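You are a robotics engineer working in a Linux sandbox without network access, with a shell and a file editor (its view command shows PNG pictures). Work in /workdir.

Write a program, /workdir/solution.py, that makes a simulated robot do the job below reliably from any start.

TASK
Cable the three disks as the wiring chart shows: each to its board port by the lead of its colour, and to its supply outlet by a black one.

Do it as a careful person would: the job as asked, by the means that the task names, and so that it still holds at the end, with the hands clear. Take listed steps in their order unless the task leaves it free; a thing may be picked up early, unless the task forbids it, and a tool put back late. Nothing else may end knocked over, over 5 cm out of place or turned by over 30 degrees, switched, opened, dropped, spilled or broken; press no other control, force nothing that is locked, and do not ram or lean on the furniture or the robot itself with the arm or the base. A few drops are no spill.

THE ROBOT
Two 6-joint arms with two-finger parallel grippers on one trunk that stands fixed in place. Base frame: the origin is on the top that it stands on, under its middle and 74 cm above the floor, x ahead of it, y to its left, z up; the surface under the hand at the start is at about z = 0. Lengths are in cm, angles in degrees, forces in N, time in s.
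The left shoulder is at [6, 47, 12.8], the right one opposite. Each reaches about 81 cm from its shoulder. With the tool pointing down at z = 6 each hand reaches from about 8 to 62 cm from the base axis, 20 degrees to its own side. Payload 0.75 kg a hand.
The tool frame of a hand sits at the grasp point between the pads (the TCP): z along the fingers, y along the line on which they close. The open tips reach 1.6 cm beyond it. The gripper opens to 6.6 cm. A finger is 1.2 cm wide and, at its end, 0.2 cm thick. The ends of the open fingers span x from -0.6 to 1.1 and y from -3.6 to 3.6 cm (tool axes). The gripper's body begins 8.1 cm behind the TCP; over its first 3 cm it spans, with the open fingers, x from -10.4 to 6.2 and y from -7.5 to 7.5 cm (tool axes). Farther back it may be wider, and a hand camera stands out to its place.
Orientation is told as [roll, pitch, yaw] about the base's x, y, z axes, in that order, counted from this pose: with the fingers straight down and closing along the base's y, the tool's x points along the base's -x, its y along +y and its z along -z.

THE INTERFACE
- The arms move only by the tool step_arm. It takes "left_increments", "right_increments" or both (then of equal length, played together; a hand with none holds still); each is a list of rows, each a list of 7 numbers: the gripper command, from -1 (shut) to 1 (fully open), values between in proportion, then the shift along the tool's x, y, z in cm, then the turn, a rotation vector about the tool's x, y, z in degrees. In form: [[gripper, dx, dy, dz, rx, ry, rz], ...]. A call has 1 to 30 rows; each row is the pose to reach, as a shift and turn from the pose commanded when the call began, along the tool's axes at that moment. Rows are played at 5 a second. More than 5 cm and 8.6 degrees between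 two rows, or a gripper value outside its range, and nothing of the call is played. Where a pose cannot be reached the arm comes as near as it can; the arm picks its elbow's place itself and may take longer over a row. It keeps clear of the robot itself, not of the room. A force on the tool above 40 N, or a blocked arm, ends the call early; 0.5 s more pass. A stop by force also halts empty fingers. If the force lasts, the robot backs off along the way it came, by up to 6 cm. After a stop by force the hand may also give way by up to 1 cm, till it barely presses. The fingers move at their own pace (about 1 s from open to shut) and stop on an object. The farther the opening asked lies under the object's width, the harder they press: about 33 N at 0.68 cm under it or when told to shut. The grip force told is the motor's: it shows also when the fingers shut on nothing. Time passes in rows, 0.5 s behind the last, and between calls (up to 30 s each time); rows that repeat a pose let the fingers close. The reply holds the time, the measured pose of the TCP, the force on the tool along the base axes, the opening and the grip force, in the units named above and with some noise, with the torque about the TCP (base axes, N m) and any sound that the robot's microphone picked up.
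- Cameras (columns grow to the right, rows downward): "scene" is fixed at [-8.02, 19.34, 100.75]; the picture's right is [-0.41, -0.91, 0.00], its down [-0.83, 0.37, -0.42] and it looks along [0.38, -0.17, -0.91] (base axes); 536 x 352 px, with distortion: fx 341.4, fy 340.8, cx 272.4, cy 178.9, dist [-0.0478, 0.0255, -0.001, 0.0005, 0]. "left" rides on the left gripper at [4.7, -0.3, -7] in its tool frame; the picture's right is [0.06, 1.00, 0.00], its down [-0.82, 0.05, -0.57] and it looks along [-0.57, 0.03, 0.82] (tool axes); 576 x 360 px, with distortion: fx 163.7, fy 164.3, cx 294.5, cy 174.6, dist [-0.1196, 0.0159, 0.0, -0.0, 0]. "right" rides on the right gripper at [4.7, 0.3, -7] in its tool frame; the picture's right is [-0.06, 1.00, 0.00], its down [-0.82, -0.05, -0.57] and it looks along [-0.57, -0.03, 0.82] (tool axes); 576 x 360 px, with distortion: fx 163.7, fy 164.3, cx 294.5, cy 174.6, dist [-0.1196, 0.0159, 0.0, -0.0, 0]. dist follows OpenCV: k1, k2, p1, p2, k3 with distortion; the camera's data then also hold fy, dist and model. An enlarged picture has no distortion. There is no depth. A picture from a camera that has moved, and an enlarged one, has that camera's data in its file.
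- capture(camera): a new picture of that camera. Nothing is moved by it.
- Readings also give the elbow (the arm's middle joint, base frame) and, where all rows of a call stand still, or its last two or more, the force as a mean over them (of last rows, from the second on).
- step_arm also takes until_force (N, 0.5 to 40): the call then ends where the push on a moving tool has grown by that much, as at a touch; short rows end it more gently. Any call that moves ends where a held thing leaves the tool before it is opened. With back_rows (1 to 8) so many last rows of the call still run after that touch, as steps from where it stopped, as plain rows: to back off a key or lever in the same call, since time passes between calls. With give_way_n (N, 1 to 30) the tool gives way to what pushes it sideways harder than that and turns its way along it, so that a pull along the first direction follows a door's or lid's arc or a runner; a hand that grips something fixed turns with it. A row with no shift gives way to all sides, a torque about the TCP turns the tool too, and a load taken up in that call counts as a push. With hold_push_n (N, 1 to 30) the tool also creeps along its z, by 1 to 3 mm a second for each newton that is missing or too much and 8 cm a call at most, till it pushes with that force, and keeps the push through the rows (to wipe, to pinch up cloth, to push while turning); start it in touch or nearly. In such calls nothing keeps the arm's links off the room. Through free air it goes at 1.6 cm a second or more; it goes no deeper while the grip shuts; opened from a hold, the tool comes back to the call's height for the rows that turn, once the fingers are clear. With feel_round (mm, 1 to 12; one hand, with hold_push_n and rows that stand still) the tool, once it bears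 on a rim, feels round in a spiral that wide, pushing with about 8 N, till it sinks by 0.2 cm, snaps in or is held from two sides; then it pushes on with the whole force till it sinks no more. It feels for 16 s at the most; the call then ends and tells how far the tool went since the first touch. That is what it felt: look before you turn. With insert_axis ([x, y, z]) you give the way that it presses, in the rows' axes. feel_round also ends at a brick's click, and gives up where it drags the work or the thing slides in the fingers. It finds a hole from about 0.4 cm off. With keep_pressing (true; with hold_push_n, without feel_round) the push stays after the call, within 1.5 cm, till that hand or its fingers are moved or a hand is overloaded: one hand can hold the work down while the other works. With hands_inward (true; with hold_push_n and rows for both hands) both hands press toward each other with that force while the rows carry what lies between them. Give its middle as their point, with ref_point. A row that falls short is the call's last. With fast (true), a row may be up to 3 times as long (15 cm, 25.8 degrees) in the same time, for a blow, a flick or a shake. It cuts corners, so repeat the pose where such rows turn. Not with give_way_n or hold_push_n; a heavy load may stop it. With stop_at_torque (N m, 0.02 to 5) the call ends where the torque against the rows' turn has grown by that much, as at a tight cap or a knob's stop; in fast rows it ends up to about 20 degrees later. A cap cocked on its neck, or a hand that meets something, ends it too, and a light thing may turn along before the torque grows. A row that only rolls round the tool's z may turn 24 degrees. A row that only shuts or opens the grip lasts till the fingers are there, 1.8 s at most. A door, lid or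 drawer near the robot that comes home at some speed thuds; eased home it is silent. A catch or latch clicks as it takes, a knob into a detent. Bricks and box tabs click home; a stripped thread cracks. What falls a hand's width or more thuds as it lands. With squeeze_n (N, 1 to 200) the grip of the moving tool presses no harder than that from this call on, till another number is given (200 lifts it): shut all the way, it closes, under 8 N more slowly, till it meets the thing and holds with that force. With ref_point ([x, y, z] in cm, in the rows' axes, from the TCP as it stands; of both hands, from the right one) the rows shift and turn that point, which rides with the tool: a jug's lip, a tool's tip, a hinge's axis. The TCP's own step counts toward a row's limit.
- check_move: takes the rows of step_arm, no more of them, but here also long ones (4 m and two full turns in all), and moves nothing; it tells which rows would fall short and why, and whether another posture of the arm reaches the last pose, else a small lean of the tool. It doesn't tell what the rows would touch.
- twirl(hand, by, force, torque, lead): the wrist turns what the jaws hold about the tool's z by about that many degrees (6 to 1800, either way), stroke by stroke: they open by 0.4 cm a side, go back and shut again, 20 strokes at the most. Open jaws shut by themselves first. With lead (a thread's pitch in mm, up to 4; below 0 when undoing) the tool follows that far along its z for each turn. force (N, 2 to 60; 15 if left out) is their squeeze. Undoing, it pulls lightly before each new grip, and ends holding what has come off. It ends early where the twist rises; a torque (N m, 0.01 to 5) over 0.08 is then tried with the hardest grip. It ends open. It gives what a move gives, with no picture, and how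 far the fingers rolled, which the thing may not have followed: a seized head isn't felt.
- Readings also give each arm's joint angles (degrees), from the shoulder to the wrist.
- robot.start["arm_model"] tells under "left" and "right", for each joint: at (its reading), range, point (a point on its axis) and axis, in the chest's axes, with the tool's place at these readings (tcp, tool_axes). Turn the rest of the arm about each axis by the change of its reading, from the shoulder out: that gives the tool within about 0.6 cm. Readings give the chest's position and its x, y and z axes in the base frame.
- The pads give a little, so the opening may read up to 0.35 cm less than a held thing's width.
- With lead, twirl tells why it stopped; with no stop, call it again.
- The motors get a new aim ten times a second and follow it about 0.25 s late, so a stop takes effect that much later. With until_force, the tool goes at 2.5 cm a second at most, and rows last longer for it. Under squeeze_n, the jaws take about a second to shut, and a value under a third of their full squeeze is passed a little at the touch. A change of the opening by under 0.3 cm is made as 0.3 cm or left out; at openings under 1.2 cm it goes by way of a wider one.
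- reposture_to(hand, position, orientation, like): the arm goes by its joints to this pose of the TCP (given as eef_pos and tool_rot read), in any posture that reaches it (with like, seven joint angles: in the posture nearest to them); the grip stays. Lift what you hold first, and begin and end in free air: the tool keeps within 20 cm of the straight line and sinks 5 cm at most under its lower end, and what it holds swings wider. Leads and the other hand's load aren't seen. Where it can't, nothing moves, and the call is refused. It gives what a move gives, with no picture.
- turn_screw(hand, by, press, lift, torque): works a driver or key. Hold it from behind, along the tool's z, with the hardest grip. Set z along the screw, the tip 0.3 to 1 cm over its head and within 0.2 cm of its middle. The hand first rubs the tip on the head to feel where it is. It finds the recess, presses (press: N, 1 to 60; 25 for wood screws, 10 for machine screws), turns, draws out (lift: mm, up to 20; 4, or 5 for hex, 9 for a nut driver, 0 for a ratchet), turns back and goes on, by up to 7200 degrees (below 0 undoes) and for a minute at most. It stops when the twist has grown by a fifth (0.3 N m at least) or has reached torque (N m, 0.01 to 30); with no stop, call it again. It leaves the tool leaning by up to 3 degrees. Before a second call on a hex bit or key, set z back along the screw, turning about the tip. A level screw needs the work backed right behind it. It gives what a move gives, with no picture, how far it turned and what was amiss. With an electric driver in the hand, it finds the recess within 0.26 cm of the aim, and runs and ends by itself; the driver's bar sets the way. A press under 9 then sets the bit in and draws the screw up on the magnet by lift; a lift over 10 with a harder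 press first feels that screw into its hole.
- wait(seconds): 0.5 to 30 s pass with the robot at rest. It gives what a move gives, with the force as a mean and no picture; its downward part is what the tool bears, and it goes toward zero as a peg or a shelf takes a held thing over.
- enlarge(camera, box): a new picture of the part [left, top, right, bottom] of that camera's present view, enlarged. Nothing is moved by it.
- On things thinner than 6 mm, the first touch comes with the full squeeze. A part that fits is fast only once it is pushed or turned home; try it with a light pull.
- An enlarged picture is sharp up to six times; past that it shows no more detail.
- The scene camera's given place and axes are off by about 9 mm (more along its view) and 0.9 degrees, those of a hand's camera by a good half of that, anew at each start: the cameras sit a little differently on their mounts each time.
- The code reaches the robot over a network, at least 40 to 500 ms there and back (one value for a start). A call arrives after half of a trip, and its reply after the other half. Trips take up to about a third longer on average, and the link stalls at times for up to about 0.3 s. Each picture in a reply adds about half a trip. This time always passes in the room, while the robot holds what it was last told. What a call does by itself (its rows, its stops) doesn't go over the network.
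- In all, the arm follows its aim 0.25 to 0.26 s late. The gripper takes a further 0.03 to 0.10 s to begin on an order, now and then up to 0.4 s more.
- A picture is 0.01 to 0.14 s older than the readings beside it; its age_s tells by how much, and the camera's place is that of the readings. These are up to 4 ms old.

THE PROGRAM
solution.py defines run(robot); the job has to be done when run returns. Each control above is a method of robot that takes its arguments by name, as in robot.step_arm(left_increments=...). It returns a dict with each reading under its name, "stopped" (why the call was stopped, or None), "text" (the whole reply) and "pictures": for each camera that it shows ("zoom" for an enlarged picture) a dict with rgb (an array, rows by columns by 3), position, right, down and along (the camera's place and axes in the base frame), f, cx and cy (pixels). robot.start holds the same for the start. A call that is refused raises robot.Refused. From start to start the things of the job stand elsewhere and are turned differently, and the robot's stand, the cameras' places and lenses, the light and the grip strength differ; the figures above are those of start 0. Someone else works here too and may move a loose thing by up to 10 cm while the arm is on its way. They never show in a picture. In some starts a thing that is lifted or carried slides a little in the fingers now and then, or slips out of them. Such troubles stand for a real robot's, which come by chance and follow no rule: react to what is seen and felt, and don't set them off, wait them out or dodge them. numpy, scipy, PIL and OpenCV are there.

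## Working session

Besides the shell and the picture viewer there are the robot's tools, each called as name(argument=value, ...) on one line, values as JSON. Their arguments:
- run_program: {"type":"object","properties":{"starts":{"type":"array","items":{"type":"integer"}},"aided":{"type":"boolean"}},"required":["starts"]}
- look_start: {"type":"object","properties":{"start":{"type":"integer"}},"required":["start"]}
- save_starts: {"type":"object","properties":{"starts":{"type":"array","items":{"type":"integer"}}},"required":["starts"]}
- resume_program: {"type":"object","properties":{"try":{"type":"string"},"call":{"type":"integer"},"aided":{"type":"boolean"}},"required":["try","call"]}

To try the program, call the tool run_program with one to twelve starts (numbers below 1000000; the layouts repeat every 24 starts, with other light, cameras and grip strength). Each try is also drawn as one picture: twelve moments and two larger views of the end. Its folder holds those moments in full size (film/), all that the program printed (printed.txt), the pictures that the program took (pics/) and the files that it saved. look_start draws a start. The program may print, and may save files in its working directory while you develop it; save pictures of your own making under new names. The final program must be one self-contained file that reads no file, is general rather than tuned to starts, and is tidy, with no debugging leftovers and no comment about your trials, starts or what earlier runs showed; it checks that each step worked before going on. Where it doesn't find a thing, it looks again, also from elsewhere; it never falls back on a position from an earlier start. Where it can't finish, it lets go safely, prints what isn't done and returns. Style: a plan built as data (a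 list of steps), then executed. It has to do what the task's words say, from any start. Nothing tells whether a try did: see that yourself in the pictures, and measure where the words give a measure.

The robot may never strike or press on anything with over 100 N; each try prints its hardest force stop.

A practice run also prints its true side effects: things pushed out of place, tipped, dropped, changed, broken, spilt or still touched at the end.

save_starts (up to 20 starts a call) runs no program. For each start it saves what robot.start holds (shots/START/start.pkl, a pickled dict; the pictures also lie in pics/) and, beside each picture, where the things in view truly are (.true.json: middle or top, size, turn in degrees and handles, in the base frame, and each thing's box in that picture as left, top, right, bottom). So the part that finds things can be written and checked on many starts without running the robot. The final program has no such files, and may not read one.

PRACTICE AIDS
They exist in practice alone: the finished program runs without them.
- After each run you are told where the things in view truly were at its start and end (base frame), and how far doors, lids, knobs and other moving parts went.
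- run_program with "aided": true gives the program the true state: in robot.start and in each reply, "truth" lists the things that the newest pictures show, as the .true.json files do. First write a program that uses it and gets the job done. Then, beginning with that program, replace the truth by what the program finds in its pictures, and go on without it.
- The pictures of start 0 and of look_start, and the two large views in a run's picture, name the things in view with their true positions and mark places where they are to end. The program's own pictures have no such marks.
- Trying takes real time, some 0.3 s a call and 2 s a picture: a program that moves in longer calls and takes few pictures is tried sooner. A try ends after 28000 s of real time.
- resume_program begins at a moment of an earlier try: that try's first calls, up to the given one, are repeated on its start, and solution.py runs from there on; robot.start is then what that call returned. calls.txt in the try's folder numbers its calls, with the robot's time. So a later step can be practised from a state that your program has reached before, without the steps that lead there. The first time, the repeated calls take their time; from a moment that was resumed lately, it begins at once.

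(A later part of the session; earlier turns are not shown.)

```bash
cd /workdir && cat src/80_plugging.py src/95_job.py
```

```text
# ---------------------------------------------------------------- plugging in

# Pushes in newtons, each with the most that a plug on its way home still stands out after it.
PUSHES = ((4, 2.0), (13, 0.9), (21, 0.62), (28, 0.52), (34, 0.5), (40, 0.5))
# Where a nose is set down on a socket, try after try; y counts away from the socket next to it.
SPOTS = ((0, 0), (-0.1, 0), (0, 0.9), (0.1, 0), (-0.35, 0.6), (0.35, 0.6), (0, -0.08), (-0.35, -0.3), (0, 0.08))
PLAY = np.array([0.35, 0.7, 0.4, 0.5, 0.6, 0.4]) * DEG  # a joint that has turned so far has taken up its friction
RIM = 0.56  # a plug on a socket's rim stands out by about this much
# A plug's ways round the seated one: along the tray's depth, toward the hand's side, and upward.
WAYS_ROUND = np.array([((0, 12, 16), (-9, 10, 15)), ((-2, 10, 17), (-9, 6, 17)), ((0, 14, 14), (-9, 12, 13)), ((0, 15, 12), (-8, 14, 11))])


def way_in(room, arm, end, place):
    """Joint angles from above a socket down to where a plug at this place in the hand is home, or None."""
    hand = room.tray @ end.socket @ inverse(place)
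    paths = (straight_to(arm, hand, raised(hand, height)) for height in (13, 9, 5.7))
    path = next((path for path in paths if path is not None), None)
    return path if path is not None and room.clearance({arm: path[-1]}, opening=3.0)[0] > 0.1 else None


def ways_in(body, end):
    """Choose the slant of the fingers for an end. Returns each arm's way to the socket with it, or None."""
    for end.best_slant in SLANT - np.arange(0, 29, 7) * DEG:
        paths = {arm: way_in(body.room, arm, end, inverse(gripping(end.best_slant))) for arm in body.arms}
        spare = (way_in(body.room, arm, end, inverse(gripping(end.best_slant + 5 * DEG))) for arm in body.arms)
        if any(path is not None for path in spare):
            break
    return paths


def well_held(end):
    """Whether a plug sits in the fingers so that it can be pushed home."""
    tip = apply(inverse(end.place), (0, 0, TIP))
    return -1.1 < tip[0] < 0.6 and -LENGTH < tip[2] < -NOSE - 0.5 and 15 * DEG < end.slant < 78 * DEG


def waiting_postures(room, lead, end, arm, path):
    """Joint angles, best first, in which a hand keeps its end of a lead to the side while the other
    arm goes along path, so that the cable hangs short and ahead of that arm's hand."""
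    waiter, anchor, found = end.arm, lead.other(end).anchor({arm: path[-1]})[0], []
    for x, y, z, turn, pitch in itertools.product((4, 1, -2), (12, 15, 18), (4, 8, 12, 15), (0, 35, 70),
                                                  (85, 60) if end.state == "pinched" else (50, 70)):
        point = anchor + room.tray[:3, :3] @ (x, -waiter.chain.sign * y, z)
        R = pointing(waiter.chain.sign * (90 - turn) * DEG, pitch * DEG)
        for angles in waiter.postures(pose(point - R @ apply(end.place, (0, 0, -LENGTH - STUB)), R))[:1]:
            paths = {arm: path[[0, -1]], waiter: np.array([angles] * 2)}
            margin = min(room.apart(paths).min() - 2.5, room.clearance({waiter: angles})[0] - 2, lead.slack(paths).min())
            if margin > -1:
                merit = 3 * min(margin, 0.7) + min(room.clearance({waiter: angles}, True)[0], 1) / 1.5 + ease(angles)
                merit += min(x, 1) / 3 + math.hypot(y, z - 6) / 4
                found.append((merit - np.abs(angles - waiter.aim).sum() / 3, angles))
    return room.best_first(found)


def carry_between(body, lead, choices):
    """Take hands to one of choices by stages, so that their lead's cable forms no loop that could catch on a hand."""
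    for part in (1 / 4, 1 / 3, 1 / 2) * bool(choices):
        stage = lead.stage(choices[0], part)
        now, then, last = body.room.margins({arm: np.array([arm.aim, stage[arm], choices[0][arm]]) for arm in stage}).T
        in_range = all(arm.within(angles) for arm, angles in stage.items())
        note("stage", in_range, then, now, last, [(q / DEG).round() for q in stage.values()])
        if in_range and (then > np.minimum(np.minimum(now, last), 0) - 0.8).all() and body.travel(stage, *choices) is not stage:
            return
    body.travel(*choices)


def sight_socket(body, arm, end, plug):
    """The pose that a plug would have when home, as the hand's camera tells it.

    Edges that run side by side can be mistaken for each other, so the fit is begun from several places."""
    def fit(shift):
        return fit_shape(TRAY, [(picture, picture.camera)], tray @ pose(shift), np.array([0.3] * 3 + [0.6 * DEG] * 3), TRAY_REACHES)

    tray = body.room.tray
    picture = body.look(arm, apply(tray @ end.socket, cube((-3, 0, 0), (3, 9, 4))))
    picture.cover(around(plug, (0.6, end.kind.width / 2 + 0.1, 1.6)))
    seen, share = fit((0, 0, 0))
    others = [fit((k, y, k)) for y in (0, -0.25, 0.25, -0.5, 0.5) for k in (0, -0.16, 0.16)]
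    for other, better in others + [refit_tray(picture, tray, 0.5, DEG)]:
        if better > share + 0.08:
            seen, share = other, better
    picture.e.update(tray=seen)
    note("socket", share, difference(tray @ end.socket, seen @ end.socket) / U6)
    if share < 0.35:
        raise Trouble(f"{end.name} can't be seen")
    return seen @ end.socket


def line_up(body, arm, end):
    """Look at a plug just over its socket, and at that. Returns the pose that it will have when home."""
    body.nudge(arm, raised(body.room.tray @ end.socket, RIM + 1.3) @ inverse(end.place))
    check_hold(body, end)
    if not well_held(end):
        raise Trouble("the plug has slid in the fingers")
    return sight_socket(body, arm, end, end.plug)


def set_down(body, arm, end, socket):
    """Lower a plug's nose onto a socket.

    The joints come from the same side each time, so the hand misses alike, which is made up for."""
    def angles_for(plug):
        return reach(arm, inverse(arm.miss) @ plug @ inverse(end.place))

    over = raised(socket, RIM + 0.55)
    side = np.where(angles_for(over) - angles_for(socket) > -0.02 * DEG, PLAY, -PLAY)
    for _ in range(4):
        high, hand = angles_for(over), arm.hand_at(arm.aim)
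        start = reach(arm, raised(hand, max(arm.hand_at(high)[2, 3] - hand[2, 3], 0)))
        body.play({arm: [start] + [high + side * k for k in (1, 1, 0.6, 0.25, 0)]}, hold=1)
        arm.miss = arm.hand @ inverse(arm.hand_at(arm.aim))
        note("err", difference(over, end.plug) / U6)
        if np.linalg.norm(difference(over, end.plug)[:2]) < 0.04:
            break
    body.play({arm: np.linspace(arm.aim, angles_for(raised(socket, RIM - 0.25)), 4)[1:]})


def press(body, arm, end, force):
    """Push a plug down with a force, the hand keeping its place."""
    body.play({arm: [arm.aim]}, 3, arm.strain_for(end.place[:3, 3], -UP * force))


def slide_in(body, arm, end, socket):
    """Slide a nose along a socket's rim to the middle, which pushes aside a cable that lies there."""
    for most in (1.2, 0.25, 0.25, 0.2, 0.15, 0.15, 0.15):
        shift = np.clip(socket[:3, 3] - end.plug[:3, 3], -most, most) * (1, 1, 0)
        if np.linalg.norm(shift) < 0.12 or end.plug[2, 3] < socket[2, 3]:
            return
        goal = reach(arm, shifted(arm.hand_at(arm.aim), shift))
        body.play({arm: np.linspace(arm.aim, goal, 3 + round(6 * most))[1:]}, 1, arm.strain)
        note("slide", difference(socket, end.plug) / U6, arm.force)


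def push(body, arm, end, socket, spot):
    """Push a plug harder and harder, unless it stands on the rim or on a cable or has slid off. Tells whether it has snapped home."""
    snaps, before = body.heard["snap"], -math.inf
    set_down(body, arm, end, socket @ pose(spot))
    for force, most in PUSHES:
        stopped = not attempt(press, body, arm, end, force)
        note("push", force, difference(socket, end.plug) / U6, arm.force)
        x, y, depth = difference(socket, end.plug)[:3]
        if stopped or body.heard["snap"] > snaps or not max(min(before, -RIM) + 0.04, -most) < depth < 0.8 - math.hypot(x, y):
            break
        if before == -math.inf and math.hypot(x, y) > 0.25:
            slide_in(body, arm, end, socket)
        before = depth
    return body.heard["snap"] > snaps


def draw_out(body, arm, end, socket):
    """Pull a plug up, harder and harder, till it is clear of its socket."""
    out = -difference(socket, end.plug)[2]
    body.glide(arm, raised(arm.hand_at(arm.aim), max(RIM + 0.6 - out, 0.5)), speed=0.6)
    for force in (8, 16, 24, 31):
        note("pull", force, difference(socket, end.plug) / U6, arm.force)
        if -difference(socket, end.plug)[2] > RIM + 0.15:
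            return
        press(body, arm, end, -force)
    if -difference(socket, end.plug)[2] < RIM + 0.15:
        raise Trouble(f"the plug doesn't come out of {end.name}")


def standing_out(body, arm, end, socket):
    """By how much a plug stands out of its socket, as the hand's camera sees it. Where that can't be
    measured, the less it shows there the more it is taken to stand out."""
    picture, kind = body.look(arm, around(socket, (0.6, 3.2, 3.2))), end.kind.sunk()
    place, share = refit_plug(picture, end.colour, kind, end.plug, HELD_SPREAD, 0.6)
    picture.cover(around(place, (0.6, kind.width / 2 + 0.1, 1.5)))
    tray, seen = fit_shape(TRAY, [(picture, picture.camera)], socket @ inverse(end.socket),
                           np.array([0.3] * 3 + [0.3 * DEG] * 3), (14, *TRAY_REACHES))
    eye, shoulder = apply(inverse(tray @ end.socket), [picture.camera[:3, 3], apply(place, (kind.thickness / 2, 0, -NOSE))])
    shoulder += (eye - shoulder) * (kind.thickness / 2 - shoulder[0]) / (eye - shoulder)[0]
    picture.e.update(tray=tray, socket=end.socket, given=socket)
    note("stands out", share, seen, shoulder + (0, 0, NOSE), difference(end.plug, place) / U6, difference(socket, tray @ end.socket)[:3])
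    face = picture.project(apply(tray @ end.socket, grid((kind.thickness / 2, 0, -1.9), (0, 0.6, 0.8), 0.1)))
    if share < 0.6 if end.colour == "black" else sample(colour_masks(picture)[end.colour], face[None]).mean() < 0.1:
        share = min(share, 0.45)
    out = -shoulder[2] - NOSE
    return out if share > 0.5 and abs(shoulder[1]) < 0.2 and out > -0.32 else 0.9 - 0.8 * share


def insert(body, arm, end):
    """Try spot after spot on a socket till the plug snaps home. Returns its pose then."""
    for x, y in SPOTS:
        socket = line_up(body, arm, end)
        note("spot", (x, y))
        if push(body, arm, end, socket, (x, -y if end.kind is WIDE else y, 0)):
            attempt(press, body, arm, end, 1)
            return socket
        draw_out(body, arm, end, socket)
        if end.slant > end.best_slant + 10 * DEG and way_in(body.room, arm, end, end.place) is None:
            end.state = "lifted"
            break
    raise Trouble(f"the plug doesn't go into {end.name}")


def stand_aside(body, arm):
    """Take a hand whose wrist is bent backward off to its own side, for it swings forward as the wrist comes round."""
    hand, R = arm.hand_at(arm.aim), body.room.tray[:3, :3]
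    if arm.aim[4] < 0:
        carry(body, arm, ([shifted(hand, R @ (x, -arm.chain.sign * y, z))] for y in (16, 12, 8) for x, z in ((-3, 3), (0, 3), (0, 0))))


def come_forward(body, lead, end, goal):
    """Take the hand that has a lead's second plug to its goal. If it waits beside the seated one, it comes
    round that on high with the cable stretched out, so that this catches neither behind other plugs nor on the hand."""
    arm, R = end.arm, body.room.tray[:3, :3]
    hand, offset = arm.hand_at(arm.aim), lead.chord({}) @ R
    if end is lead.ends[0] or offset[0] < -4:
        body.travel(goal)
        return
    if end.kind is DATA:
        ways = WAYS_ROUND * (1, np.sign(offset[1]), 1) - offset
        carry(body, arm, ([shifted(hand, R @ shift) for shift in way] for way in ways), 0.3)
    note("over", offset, lead.chord({}) @ R, arm.aim / DEG)
    snapshot(body)
    carry_between(body, lead, [goal])


def check_seat(body, arm, end):
    """If a pop has been heard since a plug was put in, look at it with the hand that has the other end."""
    if body.heard["pop"] > end.pops:
        end.pops, hand = body.heard["pop"], arm.hand_at(arm.aim)
        body.glide(arm, raised(hand, max(25 - hand[2, 3], 1)))
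        if standing_out(body, arm, end, body.room.tray @ end.socket) > 0.3:
            end.become("hanging")
            raise Trouble(f"the plug has come out of {end.name}")
        body.glide(arm, hand)


def plug_in(body, lead, end, arm):
    """Put a plug into its socket and let go; the other hand follows if it has the other end."""
    room, other = body.room, lead.other(end)
    path = way_in(room, arm, end, end.place)
    if path is None:
        end.state = "lifted"
        raise Trouble(f"the {arm.side} arm can't reach {end.name}")
    if other.arm:
        for each in lead.ends:
            if 0 < each.slant < 110 * DEG and each.plug[2, 2] > 0.3:
                turn_over(body, lead, each)
        path = way_in(room, arm, end, end.place)
        carry_between(body, lead, [{arm: path[0], other.arm: angles} for angles in waiting_postures(room, lead, other, arm, path)[:5]])
    else:
        come_forward(body, lead, end, {arm: path[0]})
    note("above", [(each.state, apply(inverse(room.tray), each.anchor({})[0])) for each in lead.ends])
    check_tray(body)
    if not other.arm:
        check_seat(body, arm, other)
    end.become("seated", None, insert(body, arm, end))
    end.pops = body.heard["pop"]
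    room.wiring += lead.arch() * lead.fitted
    withdraw(body, arm, end.kind.width + 0.6, *((4, 11) if end is lead.ends[0] else (8, 3)))
    if other.arm:
        stand_aside(body, arm)
    rest(body, arm)


def unplug(body, lead, end, arm):
    """Pull a plug out of its socket again and lift it, so that the other end hangs from it.

    The hand comes down from above, so that the cable doesn't get to lie on it."""
    room, grip = body.room, gripping(end.best_slant)
    rest(body, body.other(arm))
    arm.opening = end.kind.width + 1.0
    path = way_in(room, arm, end, inverse(backed(grip, 3)))
    if path is None:
        raise Trouble(f"the {arm.side} arm can't reach {end.name}")
    body.travel({arm: path[0]})
    check_tray(body)
    body.nudge(arm, backed(room.tray @ end.socket @ grip, 3))
    place = sight_socket(body, arm, end, end.place)
    for distance in (1.5, 0.5, 0):
        body.nudge(arm, backed(place @ grip, distance), speed=0.6)
    body.grip(arm, 0)
    check_grip(arm, end.kind, "held")
    end.become("held", arm, inverse(arm.hand) @ place)
    if not attempt(draw_out, body, arm, end, place) and body.heard["snap"] - body.heard["pop"] > len(body.seated()):
        end.become("seated", None, place)
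        raise Trouble(f"the plug is still in {end.name}")
    lead.other(end).become("hanging")
    draw_clear(body, arm)
    check_hold(body, end)


# ---------------------------------------------------------------- the job

TRIES, PATIENCE = 9, 2600  # tries at one lead in a round; seconds after which nothing is tried again
# Disks and kinds of lead, in the order in which standing cables are least in the hands' way.
ORDER = ((2, "data"), (3, "data"), (3, "power"), (2, "power"), (1, "power"), (1, "data"))


def free_hand(body, arm):
    """Open a hand that has nothing to hold, and take it out of the way."""
    if arm.opening < OPEN:
        attempt(withdraw, body, arm, max(arm.opening, arm.width + 1.0))
    attempt(rest, body, arm)


def take_stock(body, lead):
    """Find out what the hands still hold after a trouble. A plug that is felt but not seen is given up the third time."""
    body.wait(1)
    for end in lead.ends:
        if end.arm and not attempt(check_hold, body, end):
            lead.failures[end] += 1
            if lead.failures[end] > 2 or not attempt(check_grip, end.arm, end.kind, end.state):
                lead.failures[end] = 0
                end.become("hanging")
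        elif end.state == "held" and not well_held(end):
            end.state = "lifted"
    lead.settle()
    for arm in body.arms:
        if all(end.arm is not arm for end in lead.ends):
            free_hand(body, arm)
    attempt(check_tray, body)
    for end in lead.ends:
        if lead.other(end).state == "hanging" and end.plug[2, 3] > DISK_TOP and body.room.distances(
                end.anchor({})[0] * (1, 1, 0) + 5 * UP, True) < 3:
            attempt(draw_clear, body, end.arm)


def put_down(body, lead):
    """Lay down whatever the hands hold of a lead; one that hangs free is laid out along the table."""
    for end in lead.ends:
        arm = end.arm
        if arm and lead.other(end).state != "hanging":
            attempt(let_go, body, lead, end, arm)
        elif arm and attempt(body.travel, *({arm: angles} for angles in dangling(body, end))):
            hand = arm.hand_at(arm.aim)
            sides = sorted(np.arange(-24, 25, 6), key=lambda y: abs(abs(y - hand[1, 3]) - 20))
            attempt(carry, body, arm, ([pose((hand[0, 3], y, z), hand[:3, :3])] for z in (6, 10, 15) for y in sides))
        if end.arm:
            end.become("hanging")
            free_hand(body, arm)
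    lead.settle()


def fit_lead(body, key):
    """Get both ends of a lead into their sockets, planning anew after each trouble.

    Where one step fails again and again, the lead is laid down and begun afresh."""
    room, lead = body.room, body.leads[key]
    room.lead, room.wiring = lead, [box for other in body.leads.values() if other.fitted for box in other.arch()]
    for room.doubt in range(TRIES):
        if lead.fitted or (body.time > PATIENCE and lead.failures):
            break
        step = Step(scan_table, None, None)
        try:
            if lead.lying:
                scan_table(body, lead.colour, (0, 0, 35, -35)[room.doubt % 4])
            for step in plan_lead(body, lead):
                note(step.action.__name__.upper(), step.arm.side, step.end.name, len(LOG), clock()); TAG[0] = step.action.__name__
                step.action(body, lead, step.end, step.arm, *step.details)
                snapshot(body)
        except Trouble as trouble:
            print(f"{lead.name}: {trouble}")
            snapshot(body, True)
            lead.failures.update([step[:3], step.action])
            take_stock(body, lead)
            if lead.failures[step[:3]] % 4 == 0 and all(end.state != "seated" for end in lead.ends):
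                put_down(body, lead)
    put_down(body, lead)
    room.lead, room.doubt = None, 0


def inspect(body):
    """Look at each plug that was put in, to see that it is still home. One that isn't counts as loose again.

    For each plug that was heard to pop out unasked, the one that looks most doubtful does so too."""
    room, ends, doubts = body.room, body.seated(), collections.defaultdict(list)
    if body.heard == body.inspected:
        return
    TAG[0] = "inspect"
    rest(body, *body.arms)
    check_tray(body)
    for arm in body.arms:
        rest(body, body.other(arm))
        own = sorted((end for end in ends if (end.socket[1, 3] > 0) == (arm is body.left)), key=lambda end: tuple(end.socket[:2, 3]))
        for turn, end in itertools.product((15, 35, -10, 50), own):
            azimuth = yaw_of(room.tray) + arm.chain.sign * turn * DEG
            if min(doubts[end], default=1) > 0.15 and watch(body, arm, middle_of(end.place), azimuth, 52 * DEG, 22, (0, -10, 10)):
                doubts[end].append(standing_out(body, arm, end, room.tray @ end.socket))
                note("INSPECT", end.name, len(LOG), doubts[end][-1])
    popped = len(ends) - body.heard["snap"] + body.heard["pop"]
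    for rank, end in enumerate(sorted(ends, key=lambda end: -sum(doubts[end]))):
        if (rank < popped and sum(doubts[end]) > 0.3) or min(doubts[end], default=0) > 0.58:
            print(f"The plug has come out of {end.name}.")
            end.become("loose")
    for lead in body.leads.values():
        lead.settle()
    body.heard["pop"] = body.heard["snap"] - len(body.seated())
    body.inspected = body.heard.copy()


def survey(body):
    """Find the tray, correct the arms' models and read the chart."""
    rest(body, *body.arms)
    locate_tray(body)
    for arm in (body.right, body.left):
        learn_arm(body, arm)
    check_tray(body)
    body.leads = leads_for(body.room, study_chart(body))


def clear_hands(body):
    for arm in body.arms:
        free_hand(body, arm)


ROUND = [*((fit_lead, key) for key in ORDER), (inspect,)]  # later rounds do only what is left to do
JOB = [(survey,), *ROUND, *ROUND, *ROUND, (clear_hands,)]


def run(robot):
    body = Body(robot)
    try:
        for action, *arguments in JOB:
            if not any(attempt(action, body, *arguments) for _ in range(3)) and not body.leads:
                break
    except Jam as jam:
        print(f"An arm is stuck: {jam}")
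        for arm in body.arms:
            with contextlib.suppress(Jam):
                attempt(body.grip, arm, OPEN)
    if not body.leads:
        print("Not done: no lead is fitted.")
    for lead in body.leads.values():
        if not lead.fitted:
            print(f"Not done: {lead.name}.")
```

```bash
cd /workdir && cat src/70_lead.py src/60_body.py
```

```text
# ---------------------------------------------------------------- leads

CABLE = 28.0  # from the back of one plug to the back of the other
STUB = 3.0  # how far a cable runs on straight from a plug or from the fingers
SPAN = CABLE - 2 * STUB - 1  # the most that may lie between those straight parts
SLANT = 50 * DEG  # between the fingers and a plug that they hold


def seat(x, y, top):
    """The pose in the tray's frame of a plug that is home in the socket with its mouth here."""
    return pose((x, y, top - NOSE), pointing(0, 0))


def curve(a, from_a, b, from_b):
    """Points along a cable that leaves a and b in these directions, for rows of each."""
    t = np.linspace(0, 1, 15)[:, None, None]
    straight = (1 - t) ** 2 * (1 + 2 * t) * a + t ** 2 * (3 - 2 * t) * b
    bulge, size = 3 * t * (1 - t) * ((1 - t) * from_a + t * from_b), np.array([14.0])
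    for _ in range(4):
        length = np.linalg.norm(np.diff(straight + size[:, None] * bulge, axis=0), axis=2).sum(0)
        size = np.clip(size + 0.9 * (CABLE - length), 0, 20)
    return (straight + size[:, None] * bulge).transpose(1, 0, 2)


def passing(arm, angles, cable):
    """The gap between an arm and a cable, for rows of joint angles and of points along the cable."""
    centres, radii = spheres(arm, angles)
    return (np.linalg.norm(centres[:, None] - cable[:, :, None], axis=3) - radii).min((1, 2))


class End:
    """One end of a lead.

    Its state is lying, hanging, seated, held (so that it can be put in), pinched (near its nose),
    lifted (held in any other way) or loose (free while the other end is seated). place is the
    plug's pose: in the hand of the arm that has it, if there is one. best_slant is the slant of the
    fingers with which an arm gets the plug to its socket. pops counts those that had been heard when it was last known to be home."""

    def __init__(self, name, colour, kind, socket):
        self.name, self.colour, self.kind, self.socket = name, colour, kind, socket
        self.best_slant, self.pops = SLANT, 0
        self.become("lying")

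    def become(self, state, arm=None, place=None):
        self.state, self.arm, self.place = state, arm, place
        if arm is not None:
            arm.load = apply(place, (0, 0, -1))

    @property
    def plug(self):
        return self.place if self.arm is None else self.arm.hand @ self.place

    @property
    def slant(self):
        """The angle from the fingers' direction to the nose's, toward the camera's side."""
        return math.atan2(self.place[0, 2], self.place[2, 2])

    def anchor(self, paths, stub=STUB):
        """The point from which the cable runs free, at each row of paths."""
        point = apply(self.place, (0, 0, -LENGTH - stub))
        if self.arm is None:
            return point[None]
        _, _, tcp, R = self.arm.chain.links(np.atleast_2d(paths.get(self.arm, self.arm.aim)))
        return tcp + R @ apply(self.arm.bend, point)

    def unwound(self, paths, target, cone=52):
        """How far the cable, led to target, is from winding round the fingers at each row of paths,
        and from the cone of so many degrees that the hand takes up behind them."""
        _, _, tcp, R = self.arm.chain.links(np.atleast_2d(paths.get(self.arm, self.arm.aim)))
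        away = ((target - tcp)[:, None] @ R)[:, 0] * (np.sign(self.slant), 1, 1)
        away /= np.linalg.norm(away, axis=1, keepdims=True) + 1e-6
        winding = rot_y(np.linspace(abs(self.slant) + 12 * DEG, 162 * DEG, 6))[:, :, 2]
        return np.minimum(np.arccos((away @ winding.T).max(1)) / DEG - 32, np.arccos(-away[:, 2]) / DEG - cone) / 5


class Lead:
    """A lead, with its end for the disk first."""

    def __init__(self, room, *ends):
        self.room, self.ends, self.colour = room, ends, ends[0].colour
        self.name = f"the {self.colour} lead from {ends[0].name} to {ends[1].name}"
        self.failures = collections.Counter()

    def other(self, end):
        return self.ends[end is self.ends[0]]

    @property
    def fitted(self):
        return all(end.state == "seated" for end in self.ends)

    @property
    def lying(self):
        return all(end.state == "lying" for end in self.ends)

    def settle(self):
        """Give each end that is neither held nor seated the state that follows from the other end's."""
        for end in self.ends:
            other = self.other(end)
            if not (end.arm or end.state == "seated"):
                end.become("hanging" if other.arm else "loose" if other.state == "seated" else "lying")

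    def cable(self, paths):
        """Points along the cable at each row of paths, while both ends are held or seated."""
        (a, b), (a1, b1) = ([end.anchor(paths, stub) for end in self.ends] for stub in (0, 1))
        return curve(a, a1 - a, b, b1 - b)

    def chord(self, angles):
        """From where the cable runs free at the disk's end to where it does at the other."""
        return self.ends[1].anchor(angles)[0] - self.ends[0].anchor(angles)[0]

    def stage(self, goals, part):
        """Joint angles of the arms, this part of the way to goals, at which the cable has swung round
        by that part and is still stretched out."""
        def split(angles):
            return dict(zip(goals, angles.reshape(-1, 6)))

        chords, shares = np.array([self.chord({}), self.chord(goals)]), np.array([1 - part, part])
        lengths = np.linalg.norm(chords, axis=1)
        chord = unit(shares / lengths @ chords) * (shares @ lengths)
        plain = np.concatenate([shares @ [arm.aim, goal] for arm, goal in goals.items()])
        plain[4::6] = np.copysign(np.maximum(np.abs(plain[4::6]), 2 * STRAIGHT_WRIST), plain[4::6])
        weights = np.tile([6, 6, 6, 60, 60, 60], len(goals))
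        return split(least_squares(lambda angles: np.r_[self.chord(split(angles)) - chord, weights * (angles - plain)], plain).x)

    def arch(self):
        """Boxes in the tray's frame in which the cable stands when both ends are seated."""
        points = apply(inverse(self.room.tray), self.cable({})[0, 3:-3:2])
        return [(x - 2.2, x + 2.2, y - 2.2, y + 2.2, 0, max(z + 2, 20)) for x, y, z in points]

    def slack(self, paths):
        """Margins, each for all rows of paths, against the lead's being taut, caught or wound round a hand."""
        margins = [np.full(len(next(iter(paths.values()))), 9.0)]
        fixed = [end for end in self.ends if end.arm or end.state == "seated"]
        if len(fixed) == 2:
            a, b, cable = *(end.anchor(paths) for end in fixed), self.cable(paths)
            if any(end.arm in paths for end in fixed):
                span = np.linalg.norm(b - a, axis=1)
                margins += [SPAN - span, span - 7] + [end.unwound(paths, target, 60) for end, target in zip(fixed, (b, a)) if end.arm]
        elif fixed and fixed[0].arm:
            a = fixed[0].anchor(paths)
            b = a - UP * (CABLE + LENGTH - STUB)
            cable = np.linspace(a, b, 12, axis=1)
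            if fixed[0].arm in paths:
                margins += [self.room.distances(np.maximum(b, (-99, -99, 5)), True) - 4, b[:, 2] - 3,
                            fixed[0].unwound(paths, b)]
        else:
            return np.array(margins)
        margins += [passing(arm, paths[arm], cable) - 3 for arm in set(paths) - {end.arm for end in fixed}]
        return np.array(np.broadcast_arrays(*margins))


def leads_for(room, wiring):
    """The leads, by disk and kind, for wiring, which tells each disk's colour, board port and supply outlet."""
    leads = {}
    for disk, (colour, port, outlet) in wiring.items():
        y = DISK_Y[disk - 1]
        leads[disk, "data"] = Lead(room, End(f"the data socket of disk {disk}", colour, DATA, seat(DISK_X, y + 1.8, 11.99)),
                                   End(f"board port {port}", colour, DATA, seat(0, PORT_Y[port - 1], 2.65)))
        leads[disk, "power"] = Lead(room, End(f"the power socket of disk {disk}", "black", WIDE, seat(DISK_X, y - 1.4, 11.99)),
                                    End(f"supply outlet {outlet}", "black", THICK, seat(-2.05, OUTLET_Y[outlet - 1], 7.96)))
    return leads


# ---------------------------------------------------------------- moving and looking

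JAM_FORCE = 72  # newtons


def cube(centre, half):
    return np.asarray(centre, float) + np.array(list(itertools.product((-1, 1), repeat=3))) * half


def rows_at(marks, rows):
    """Rows of numbers taken at marks that may lie between them."""
    return np.column_stack([np.interp(marks, np.arange(len(rows)), column) for column in np.transpose(rows)])


def durations(paths, speed):
    """How many rows each step of paths, a dict of rows of joint angles, takes at this many cm a row."""
    needs = []
    for arm, rows in paths.items():
        _, _, tcp, R = arm.chain.links(rows)
        needs += [np.linalg.norm(np.diff(tcp, axis=0), axis=1) / speed,
                  np.linalg.norm(np.diff(R, axis=0), axis=(1, 2)) / math.sqrt(2) / (5.8 * DEG),
                  np.abs(np.diff(rows, axis=0)).max(1) / (9 * DEG)]
    return np.max(needs, axis=0) + 1e-6


def timed(paths, speed):
    """Rows along paths, a dict of corners in joint angles, that start and end gently."""
    count = len(next(iter(paths.values())))
    at = np.linspace(0, count - 1, max(60, 3 * count))
    total = np.r_[0, np.cumsum(durations({arm: rows_at(at, corners) for arm, corners in paths.items()}, speed))]
    t = np.linspace(0, 1, math.ceil(total[-1] * 1.4) + 1)[1:]
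    marks = np.interp((t - 0.4 * np.sin(2 * math.pi * t) / (2 * math.pi)) * total[-1], total, at)
    return {arm: rows_at(marks, corners) for arm, corners in paths.items()}


class Body:
    """Both arms, with the moves and looks that the job is made of."""

    def __init__(self, robot):
        self.robot = robot
        self.left, self.right = self.arms = [Arm(side, robot.start) for side in ("left", "right")]
        self.room, self.sightings, self.plugs, self.handles, self.leads = Room(self.arms), [], [], [], {}
        self.time, self.heard = 0.0, collections.Counter()
        self.scene = None  # the scene camera's true pose, once it is known
        self.inspected = self.heard.copy()  # what had been heard when the plugs were last looked over

    def other(self, arm):
        return self.right if arm is self.left else self.left

    def seated(self):
        return [end for lead in self.leads.values() for end in lead.ends if end.state == "seated"]

    def call(self, control, **arguments):
        """Use one of the robot's controls, and take in the readings of its reply."""
        try:
            reply = getattr(self.robot, control)(**arguments)
        except self.robot.Refused as refusal:
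            raise Trouble(f"{control} was refused: {refusal}") from refusal
        self.heard.update(re.findall("snap|pop|thud", " ".join(re.findall("^heard:.*", reply["text"], re.M))))
        if "left_eef_pos" in reply:
            self.time = reply["t"]
            for arm in self.arms:
                arm.read(reply)
        return reply

    def verify(self, reply):
        """Raise Trouble if the robot has stopped or fallen short, or an arm isn't where it was told to be."""
        stopped = reply["stopped"] or " ".join(re.findall(".*out of reach.*", reply["text"]))
        astray = [arm for arm in self.arms if gap(arm.reading, arm.chain.tool(arm.told))[0] > 5.5
                  or np.abs(arm.joints - arm.told).max() > 18 * DEG]
        if stopped or astray:
            note("ASTRAY", [(arm.side[0], (arm.told / DEG).round(), ((arm.joints - arm.told) / DEG).round()) for arm in self.arms])
            for arm in self.arms:
                arm.take_command(arm.reading, arm.joints)
                arm.in_step = False
            if any(float(force) > JAM_FORCE for force in re.findall(r"limit at ([\d.]+) N", stopped)):
                raise Jam(stopped)
            raise Trouble(stopped or f"the {astray[0].side} arm hasn't followed")

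    def get_in_step(self, arm):
        """If need be, command an arm's present aim outright, so that later rows count from a known pose."""
        if arm.in_step and np.abs(arm.joints - arm.told).max() < 4 * DEG:
            return
        note("RESYNC", arm.side, arm.in_step, (arm.told / DEG).round(), ((arm.joints - arm.told) / DEG).round())
        tool = arm.chain.tool(arm.told)
        turn = Rotation.from_matrix(tool[:3, :3] @ pointing(0, 0)).as_euler("xyz", degrees=True)
        reply = self.call("reposture_to", hand=arm.side, position=tool[:3, 3].tolist(), orientation=turn.tolist(),
                          like=np.insert(arm.told / DEG, 2, 0).tolist())
        arm.take_command(tool, arm.told)
        arm.in_step = True
        self.verify(reply)

    def play(self, paths, hold=0, strain=None):
        """Play paths, a dict of rows of true joint angles, and hold the last row.

        strain tells how the joints are to press. Steps too long for a row are divided."""
        pressing = np.zeros(6) if strain is None else strain
        paths = {arm: np.vstack([np.r_[arm.aim, arm.strain]] + [np.r_[row, pressing] for row in [*rows] + [rows[-1]] * hold])
                 for arm, rows in paths.items()}
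        needs = durations({arm: rows[:, :6] + rows[:, 6:] for arm, rows in paths.items()}, 3.3)
        marks = np.concatenate([np.linspace(k + 1, k, math.ceil(need - 0.02) or 1, endpoint=False)[::-1] for k, need in enumerate(needs)])
        for part in np.array_split(marks, math.ceil(len(marks) / 30)):
            parts = {arm: arm.rows(*np.split(rows_at(part, rows), 2, axis=1)) for arm, rows in paths.items()}
            reply = self.call("step_arm", **{f"{arm.side}_increments": rows for arm, (rows, _) in parts.items()})
            for arm, (_, state) in parts.items():
                arm.told, arm.lead, arm.strain, arm.command = state
            self.verify(reply)

    def travel(self, *choices):
        """Take arms round whatever is in the way to the first of these goals that they can get to.

        A goal is a dict of joint angles."""
        for goals in choices:
            if all(arm.in_step and np.allclose(arm.aim, angles) for arm, angles in goals.items()):
                return goals
            corners = self.room.way(goals)
            if corners is not None:
                for arm in goals:
                    attempt(self.get_in_step, arm)
                self.play(timed(corners, 2.5 if any(arm.opening == 0 for arm in goals) else 3.2), hold=1)
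                for arm in goals:
                    attempt(self.get_in_step, arm)
                return goals
        raise Trouble("there is no free way for the arm")

    def glide(self, arm, *hands, speed=2.5):
        """Move the hand on straight lines through these poses."""
        path = arm.track(hands, slack=0.3)
        if path is None:
            raise Trouble(f"the {arm.side} arm can't reach")
        self.play(timed({arm: path}, speed), hold=1)

    def nudge(self, arm, goal, speed=1.2):
        """Move the hand by what it lacks to this pose."""
        self.glide(arm, goal @ inverse(arm.hand) @ arm.hand_at(arm.aim), speed=speed)

    def grip(self, arm, opening):
        arm.opening = float(np.clip(opening, 0, OPEN))
        row = [arm.opening / OPEN * 2 - 1] + [0.0] * 6
        self.verify(self.call("step_arm", **{f"{arm.side}_increments": [row] * 3}))

    def wait(self, seconds):
        self.call("wait", seconds=seconds)

    def overlook(self, points):
        """An enlarged picture of these points from the scene camera."""
        lens = self.robot.start["pictures"]["scene"]
        camera = camera_pose(lens) if self.scene is None else self.scene
        return Picture(self.call("enlarge", camera="scene", box=frame(lens, camera, points))["pictures"]["zoom"], camera)

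    def peer(self, arm, points=None, box=None):
        """An enlarged picture of these points from a hand's camera, with the fingers marked as covering."""
        box = box or frame(arm.lens, arm.hand @ arm.mount, points)
        data = self.call("enlarge", camera=arm.side, box=box)["pictures"]["zoom"]
        arm.reading = camera_pose(data) @ inverse(arm.given_mount)
        picture = Picture(data, arm.hand @ arm.mount)
        arm.cover_fingers(picture)
        return picture

    def look(self, arm, points):
        """As peer, for things farther off: the other arm is marked as covering, too."""
        picture, other = self.peer(arm, points), self.other(arm)
        centres, radii = spheres(other, (other.joints + other.offsets)[None])
        for local, radius in zip(apply(inverse(picture.camera), centres[0]), radii):
            if local[2] > max(radius + 1, 0.3 * np.linalg.norm(local)):
                size = (radius + 0.4) * picture.f * np.linalg.norm(local) / local[2] ** 2
                cv2.circle(picture.covered, picture.pixels(local).round().astype(int).tolist(), round(size), 1, -1)
        return picture

    def free_posture(self, arm, hands, margin):
        """The joint angles for the first of these poses that is in reach and in free space."""
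        for hand in hands:
            for angles in arm.postures(hand):
                if self.room.margins({arm: angles[None]}).min() > margin:
                    return angles
        return None
```

```bash
cd /workdir && cat src/90_plan.py && sed -n 1,200p src/75_taking.py && cat ed.py
```

```text
# ---------------------------------------------------------------- the plan

Step = collections.namedtuple("Step", "action end arm details", defaults=((),))
# Ways to grip a plug on the table: the fingers' slant, whether the camera is turned toward the cable,
# and how far behind the nose's end the fingertips are.
TABLE_GRIPS = (*((slant, False, 2.2) for slant in (50, 58, 68, 46, 75, 90)), (90, True, 2.2),
               (90, False, 1.1), (90, True, 1.1), (112, True, 1.15), (130, True, 1.25))


def room_on_table(room, arm, path, opening):
    """By how much an open hand that goes along path keeps clear of the things on the table."""
    centres, radii = spheres(arm, path, opening)
    return (room.distances(centres, True) - radii).min() if (centres[..., 2] - radii).min() > -0.4 else -1.0


def ways_to_pick(body, lead):
    """The steps that pick up one of the plugs seen, each with its cost. A plug gripped askew turns on the table."""
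    room = body.room
    for plug, arm, (slant, turned, back), skew in itertools.product(body.plugs, body.arms, TABLE_GRIPS, (0, 16, -16)):
        square = gripping(slant * DEG, plug.kind.thickness / 2 - 0.07 - 0.52 * abs(math.cos(slant * DEG)), turned, back)
        grip = pose(between_pads(square), rot((skew * DEG, 0, 0))) @ pose(-between_pads(square)) @ square
        path = approach(arm, plug.place @ grip)
        if path is None or arm.track([raised(plug.place @ grip, 5)], path[-1]) is None:
            continue
        margin = room_on_table(room, arm, path, plug.kind.width + 1.4)
        cost = 5 + abs(slant - 50) / 40 + 0.7 * (slant > 70) + 0.8 * (slant > 80) + abs(skew) / 10 - ease(path) - min(margin, 3) / 2 - 3 * min(plug.score, 0.6)
        cost += 50 * np.clip(plug.crowding - 0.11, 0, 0.25)
        for end in lead.ends:
            if end.kind is plug.kind and margin > 0.5:
                usable = slant == 50 or (slant < 70 and way_in(room, arm, end, inverse(square)) is not None)
                state = "held" if usable else "lifted" if back > 2 else "pinched"
                yield room.vaguely(cost), Step(pick, end, arm, (plug, grip, state))


def ways_to_drag(body, lead):
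    """The steps, best first, that draw a lead into the open by one of the handles seen."""
    room, found = body.room, []
    for (point, azimuth, opening), arm, turn, pitch in itertools.product(body.handles, body.arms, (0, math.pi), (0, 30 * DEG)):
        hand = backed(pose((*point[:2], 0.6 * math.sin(pitch)), pointing(azimuth + turn, pitch)), TIP)
        path = approach(arm, hand)
        if path is None or room_on_table(room, arm, path, opening) < 0.5:
            continue
        for shift in (12 * heading(k * 45 * DEG) for k in range(8)):
            goal = point + shift
            merit = min(room.distances(goal), goal[0] - TABLE_EDGE - 3, 42 - np.linalg.norm(goal - room.tray[:3, 3]), 14)
            found.append(((merit - min(room.distances(point), 8) / 2) / 2 - pitch, (path[-1], arm, hand, shift, opening)))
    for angles, arm, hand, shift, opening in room.best_first(found):
        way = arm.track([raised(hand, 3), raised(shifted(hand, shift), 3)], angles)
        if way is not None and room_on_table(room, arm, way, opening) > 0.5:
            yield Step(drag, lead.ends[0], arm, (hand, shift, opening))


def cheapest_steps(body, lead):
    """The cheapest list of steps that gets both ends of a lead from where they are into their sockets.

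    There may be none."""
    paths = {(arm, end): path for end in lead.ends for arm, path in ways_in(body, end).items()}

    def moves(states):
        """Each step that can come next, with its cost and the new states of the ends that it changes."""
        free = [arm for arm in body.arms if all(arm is not holder for _, holder in states.values())]
        if all(state == "lying" for state, _ in states.values()):
            for cost, step in ways_to_pick(body, lead):
                yield cost, step, {step.end: (step.details[2], step.arm), lead.other(step.end): ("hanging", None)}
        for end, (state, arm) in states.items():
            other = states[lead.other(end)][0]
            for taker in free:
                if state == "hanging":
                    yield 2, Step(take, end, taker), {end: ("held", taker)}
                if state == "pinched":
                    yield 2, Step(hand_over, end, taker, ("held",)), {end: ("held", taker)}
                if state == "held" or (state == "lifted" and (lead.lying or abs(end.slant) < 95 * DEG)):
                    yield 3, Step(hand_over, end, taker, ("pinched",)), {end: ("pinched", taker)}
                if state == "seated" and other == "loose" and paths[taker, end] is not None:
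                    yield (2 - 3 * ease(paths[taker, end]), Step(unplug, end, taker),
                           {end: ("held", taker), lead.other(end): ("hanging", None)})
            if arm and other in ("held", "lifted", "pinched"):
                yield 7, Step(let_go, end, arm), {end: ("hanging", None)}
            if arm and other == "seated":
                yield 12, Step(let_go, end, arm), {end: ("loose", None)}
            if state == "held" and other in ("held", "pinched", "seated") and paths[arm, end] is not None:
                cost = 1 - 3 * ease(paths[arm, end]) + 6 * (other != "seated" and end is lead.ends[1])
                yield cost, Step(plug_in, end, arm), {end: ("seated", None)}

    open_plans, visited = [(0.0, {end: (end.state, end.arm) for end in lead.ends}, [])], []
    while open_plans:
        open_plans.sort(key=lambda plan: -plan[0])
        total, states, steps = open_plans.pop()
        if all(state == "seated" for state, _ in states.values()):
            return steps
        if states not in visited:
            visited.append(states)
            open_plans += [(total + cost + 0.7 * lead.failures[step[:3]] ** 2, {**states, **changes}, steps + [step])
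                           for cost, step, changes in moves(states)]
    return []


def plan_lead(body, lead):
    """The next steps for a lead. One that can't well be picked off the table where it lies is drawn elsewhere."""
    steps = cheapest_steps(body, lead)
    if lead.lying and (not steps or lead.failures[pick] > 1 or (steps[0].details[0].crowding > 0.3 and body.room.doubt < 2)):
        lead.failures[pick] = 0
        steps = list(itertools.islice(ways_to_drag(body, lead), 1)) or steps
    if not steps:
        raise Trouble("there is no way to fit it")
    return steps


# ---------------------------------------------------------------- taking hold of a lead

HELD_SPREAD = (0.3, 0.2, 0.3, 3 * DEG, 4 * DEG, 2 * DEG)
CLOSE_SPREAD = (0.5, 0.5, 0.5, 5 * DEG, 3 * DEG, 4 * DEG)
HANDED_SPREAD = (0.25, 0.25, 0.25, 2 * DEG, 3 * DEG, 2 * DEG)
HALF_TURN = pose(rotation=rot_z(math.pi))
# Shifts of a lifted plug along the tray's depth, away from the tray's middle, and upward.
SWINGS = ((12, 0, 0), (-12, 0, 0), (12, 0, 0), (-12, 0, 0), (0, 0, 1), (0, 17, 2), (11, 17, 2), (-11, 17, 2), (0, 15, 2), (0, 12, 7))


def gripping(slant=SLANT, depth=0.25, turned=False, back=1.95):
    """The hand's pose in the frame of a plug, with the pads on its narrow sides."""
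    R = rot_y(-slant) @ rot_z(math.pi * turned)
    return pose(np.array([-depth, 0, -back]) - R[:, 2] * TIP, R)


GRIP = gripping()


def between_pads(grip):
    """The point on a plug's axis at which the pads bear on it."""
    return apply(grip, (0, 0, TIP - 0.2)) * (0, 0, 1)


def squared(place):
    """The pose in the hand of a plug at this place, once the pads have centred it."""
    pads = between_pads(inverse(place))
    return pose(apply(place, pads) * (1, 0, 1), axes(place[:3, 2] * (1, 0, 1), (0, place[1, 1], 0))) @ pose(-pads)


def upright(middle, azimuth):
    """The pose of a plug with its nose down, for a hand that points toward the azimuth."""
    return pose(middle, pointing(azimuth, 0)) @ inverse(MIDDLE)


def backed(hand, distance):
    return hand @ pose((0, 0, -distance))


def raised(T, height):
    return shifted(T, UP * height)


def around(place, half):
    return apply(place @ MIDDLE, cube((0, 0, 0), half))


def reach(arm, hand):
    """The joint angles for a pose of the hand that is close by."""
    path = arm.track([hand], slack=0)
    if path is None:
        raise Trouble(f"the {arm.side} arm can't reach")
    return path[-1]


def straight_to(arm, hand, start):
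    """Joint angles along a straight line from the pose start to the pose hand, or None."""
    paths = (arm.track([start], angles) for angles in arm.postures(hand))
    return next((path[::-1] for path in paths if path is not None), None)


def approach(arm, hand):
    """Joint angles along which the fingers come straight on to a pose, from as far back as they can; or None."""
    paths = (straight_to(arm, hand, backed(hand, distance)) for distance in (7, 4.5))
    return next((path for path in paths if path is not None), None)


def ease(angles):
    """0 for postures well away from a straight elbow and a straight wrist, below 0 near them."""
    angles = np.atleast_2d(angles) / DEG
    return min(angles[:, 2].min() - 45, 0) / 8 + min(np.abs(angles[:, 4]).min() - 20, 0) / 10


def check_grip(arm, kind, state):
    """Feel that the fingers have shut on a plug's narrow sides."""
    if not (kind.nose_width if state == "pinched" else kind.width) - 0.33 < arm.width < kind.width + 0.1:
        raise Trouble(f"the {arm.side} hand has no good hold of the plug")


def check_hold(body, end):
    """See that the plug is in the fingers, and where. It may have slid or swivelled between the pads."""
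    arm = end.arm
    check_grip(arm, end.kind, end.state)
    picture = body.peer(arm, around(end.plug, (0.6, 2.2, 2.3)))
    place, share = refit_plug(picture, end.colour, end.kind, end.plug, HELD_SPREAD, 0.9)
    pivot = arm.hand @ pose((0, 0, TIP - 0.3))
    for angle in (25, -25, 50, -50, 75, -75) * (share < (0.5 if end.state == "pinched" else 0.7)):
        guess = pivot @ pose(rotation=rot_y(angle * DEG)) @ inverse(pivot) @ end.plug
        swivelled, better = refit_plug(picture, end.colour, end.kind, guess, HELD_SPREAD, 0.5)
        if better - 0.15 > share:
            place, share = swivelled, better - 0.15
    note("hold", arm.width, share, difference(end.plug, place) / U6, apply(inverse(place) @ arm.hand, (0, 0, TIP)))
    if share < 0.4:
        raise Trouble(f"the plug isn't where the {arm.side} hand should have it")
    end.become(end.state, arm, inverse(arm.hand) @ place)


def at_rest(body, arm, end, place, error, spread=CLOSE_SPREAD):
    """The pose of a plug within error of place, once two sightings agree; else the mean of several."""
    seen = [place]
    for _ in range(6):
        picture = body.look(arm, around(seen[-1], (0.6, 1.8 + error, 1.8 + error)))
        place, share = refit_plug(picture, end.colour, end.kind, seen[-1], spread, error)
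        note("close in", share, difference(seen[-1], place) / U6)
        if share < 0.4:
            raise Trouble("the plug isn't where it was")
        if np.linalg.norm(middle_of(place) - middle_of(seen[-1])) < 0.25:
            return place
        seen.append(place)
        error = max(error, 1.2)
        body.wait(0.7)
    return shifted(place, np.mean([middle_of(T) for T in seen[1:]], 0) - middle_of(place))


def on_table(body, arm, end, place, error):
    """The pose of a plug that lies within error of place, no lower than the table allows."""
    place = at_rest(body, arm, end, place, error, LYING_SPREAD)
    lowest = end.kind.thickness / 2 - 0.1 + 0.05 * (body.room.doubt % 4)
    return raised(place, max(lowest - middle_of(place)[2], 0))


def in_other_hand(body, arm, end, place, error):
    """The pose of a plug that the other hand holds out; where it doesn't show clearly, as that hand has seen it."""
    picture = body.peer(arm, around(place, (0.6, 1.8 + error, 1.8 + error)))
    seen, share = refit_plug(picture, end.colour, end.kind, place, HANDED_SPREAD, 0.6)
    note("close in", share, difference(place, seen) / U6)
    return seen if share > 0.5 and np.linalg.norm(middle_of(seen) - middle_of(end.plug)) < 0.9 else place


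def ease_off(body, arm):
    """Take the load off fingertips that bear on the table."""
    for _ in range(4):
        if arm.force[2] > 9 and apply(arm.hand, (0, 0, TIP))[2] < 1:
            note("ease", apply(arm.hand, (0, 0, TIP)), arm.force)
            body.play({arm: [reach(arm, raised(arm.hand_at(arm.aim), 0.05))]}, hold=1)


def close_in(body, arm, end, place, grip, locate):
    """Bring the open fingers to a plug, which locate finds again on the way, and shut them. Returns its pose."""
    path = approach(arm, place @ grip)
    if path is None:
        raise Trouble(f"the {arm.side} arm can't reach the plug")
    body.travel({arm: path[0]})
    for distance, error in ((2.0, 1.5), (0.5, 0.9)):
        place = locate(body, arm, end, place, error)
        body.nudge(arm, backed(place @ grip, distance))
    body.nudge(arm, place @ grip, speed=0.4)
    ease_off(body, arm)
    note("at grasp", difference(place @ grip, arm.hand) / U6, arm.force)
    body.grip(arm, 0)
    return place


def withdraw(body, arm, opening, back=6, up=3):
    """Open the fingers and draw the hand back and then up, as far as that goes."""
    def free(way):
        path = arm.track(way, slack=0.3)
        if path is None:
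            return False
        clear = body.room.clearance({arm: path})
        return clear.min() > min(clear[0] - 0.2, 0.5)

    body.grip(arm, opening)
    arm.load, hand = np.zeros(3), arm.hand_at(arm.aim)
    ways = [[backed(hand, far * back), raised(backed(hand, far * back), high * up)]
            for far in (1, 0.7, 0.4, 0.2) for high in (1, 0.6, 0.3, 0)]
    body.glide(arm, *next(filter(free, ways), ways[-1]), speed=2.0)


def carry(body, arm, choices, margin=1.5):
    """Move a hand on straight lines through the first of these lists of poses that is in reach and free."""
    for hands in choices:
        path = arm.track(hands, slack=0.5)
        if path is not None and len(path) > 3:
            clear = body.room.clearance({arm: path}, True)[3:]
            if (clear > min(clear[0] - 0.3, margin)).all():
                body.glide(arm, *hands)
                return True
    return False


def draw_clear(body, arm):
    """Raise a hand as high as it goes, and toward the robot, so that its lead comes out from among the wiring."""
    hand, back = arm.hand_at(arm.aim), -body.room.tray[:3, 0]
    carry(body, arm, ([raised(hand, np.clip(22 - hand[2, 3], 0, 8)), shifted(hand, UP * (height - hand[2, 3]) + back * shift)]
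                      for height, shift in itertools.product(range(56, 23, -4), (6, 12, 18)) if height > hand[2, 3]))


def lift(body, end):
    """Raise a plug till the other end just leaves the table, and swing it there, so that a lead
    that lies across this one slides off. Then raise it some more."""
    arm, tray = end.arm, body.room.tray
    plug = arm.hand_at(arm.aim) @ end.place
    inward = unit((arm.chain.shoulder - plug[:3, 3]) * (1, 1, 0))
    rises = ([raised(plug, 4), pose(plug[:3, 3] + part * (inward * shift + UP * (CABLE + 1.6 + 4.5 * math.sin(tilt * DEG))),
                                   plug[:3, :3] @ rot_y(part * tilt * DEG))]
             for part, shift, tilt in itertools.product((1, 0.75, 0.5, 0.3, 0.16), (0, 8, -8, 16), (50, 25, 0)))
    if not carry(body, arm, ([T @ inverse(end.place) for T in rise] for rise in rises)):
        raise Trouble(f"the {arm.side} arm can't lift the lead")
    top, side = arm.hand_at(arm.aim), np.sign(apply(inverse(tray), plug[:3, 3])[1])
def sub(f,a,b):
    f='/workdir/src/'+f+'.py' if not f.endswith('.py') else f
    s=open(f).read(); assert s.count(a)>=1,(f,a); open(f,'w').write(s.replace(a,b))
def cut(f,a,b,new):
    f='/workdir/src/'+f+'.py' if not f.endswith('.py') else f
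    s=open(f).read(); i=s.index(a); j=s.index(b,i+1) if b else len(s); open(f,'w').write(s[:i]+new+s[j:])
```

```bash
cd /workdir && grep -n "def margins" -A14 src/55_room.py && cat t83.py
```

```text
94:    def margins(self, paths):
95-        """By how much the arms are clear of things, each other and the wiring, and the lead in hand is at ease."""
96-        clear = self.clearance(paths) - 2.5
97-        return np.vstack([clear, self.apart(paths) - 2.5, self.clearance(paths, True) if self.wiring else clear,
98-                          self.lead.slack(paths) if self.lead else clear])
99-
100-    def way(self, goals):
101-        """Corners of a free way to goals, a dict of joint angles; None if there is none.
102-
103-        Random trees grow from both ends till they meet. Near its ends a way needs no more room than
104-        there is. A wrist may be straight only in passing."""
105-        arms, weights = list(goals), np.tile([45, 45, 35, 14, 20, 10], len(goals))
106-        start, end, low, high = (np.concatenate(rows) * weights for rows in zip(*(
107-            (arm.aim, goals[arm], JOINT_LOW + JOINT_MARGIN + arm.offsets, JOINT_HIGH - JOINT_MARGIN + arm.offsets)
108-            for arm in arms)))
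from sim import *
_p=Body.play
QQ=[]
def play2(self,paths,hold=0,strain=None):
    QQ.append(np.array(next(iter(paths.values())))); _p(self,paths,hold,strain)
_cf=come_forward
def cf(body,lead,end,goal):
    QQ.clear(); _cf(body,lead,end,goal)
    arm=end.arm; R=body.room.tray[:3,:3]; Q=np.vstack(QQ)
    T=np.array([apply(inverse(arm.hand_at(q)),lead.ends[0].anchor({})[0]) for q in Q]); C=np.array([lead.chord({arm:q})@R for q in Q]); k=T[:,2].argmin(); S=np.linalg.norm(C,axis=1)
    if C[0,0]>-4: print(' ',lead.colour[:3],lead.name[-1],arm.side[0],[len(q) for q in QQ],'q5',(Q[[0,-1],4]/DEG).round(),'from',C[0].round(),'maxx',C[len(QQ[0]):,0].max(initial=-99).round(),'span',S.min().round(),S.max().round(),'worst',k,T[k].round(),'roll',max(abs(arm.hand_at(q)[2,1]) for q in Q).round(1),'clear',body.room.clearance({arm:Q},True)[[0,-1]].round(1),body.room.clearance({arm:Q},True).min().round(1),flush=True)
G['come_forward']=cf; G['note']=lambda *a:a[0]=='stage' and len(sys.argv)>3 and print('     ',*a)
Body.play=play2
import sim
_lf=leads_for
def lf(room,w):
    L=_lf(room,w)
    for k in ORDER[:ORDER.index(KEYS[0])]:
        for e in L[k].ends: e.become('seated',None,room.tray@e.socket)
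        room.wiring+=L[k].arch()
    return L
sim.leads_for=lf; KEYS=ORDER[int(sys.argv[2]):]
for n in eval(sys.argv[1]): simulate(n,KEYS)
```

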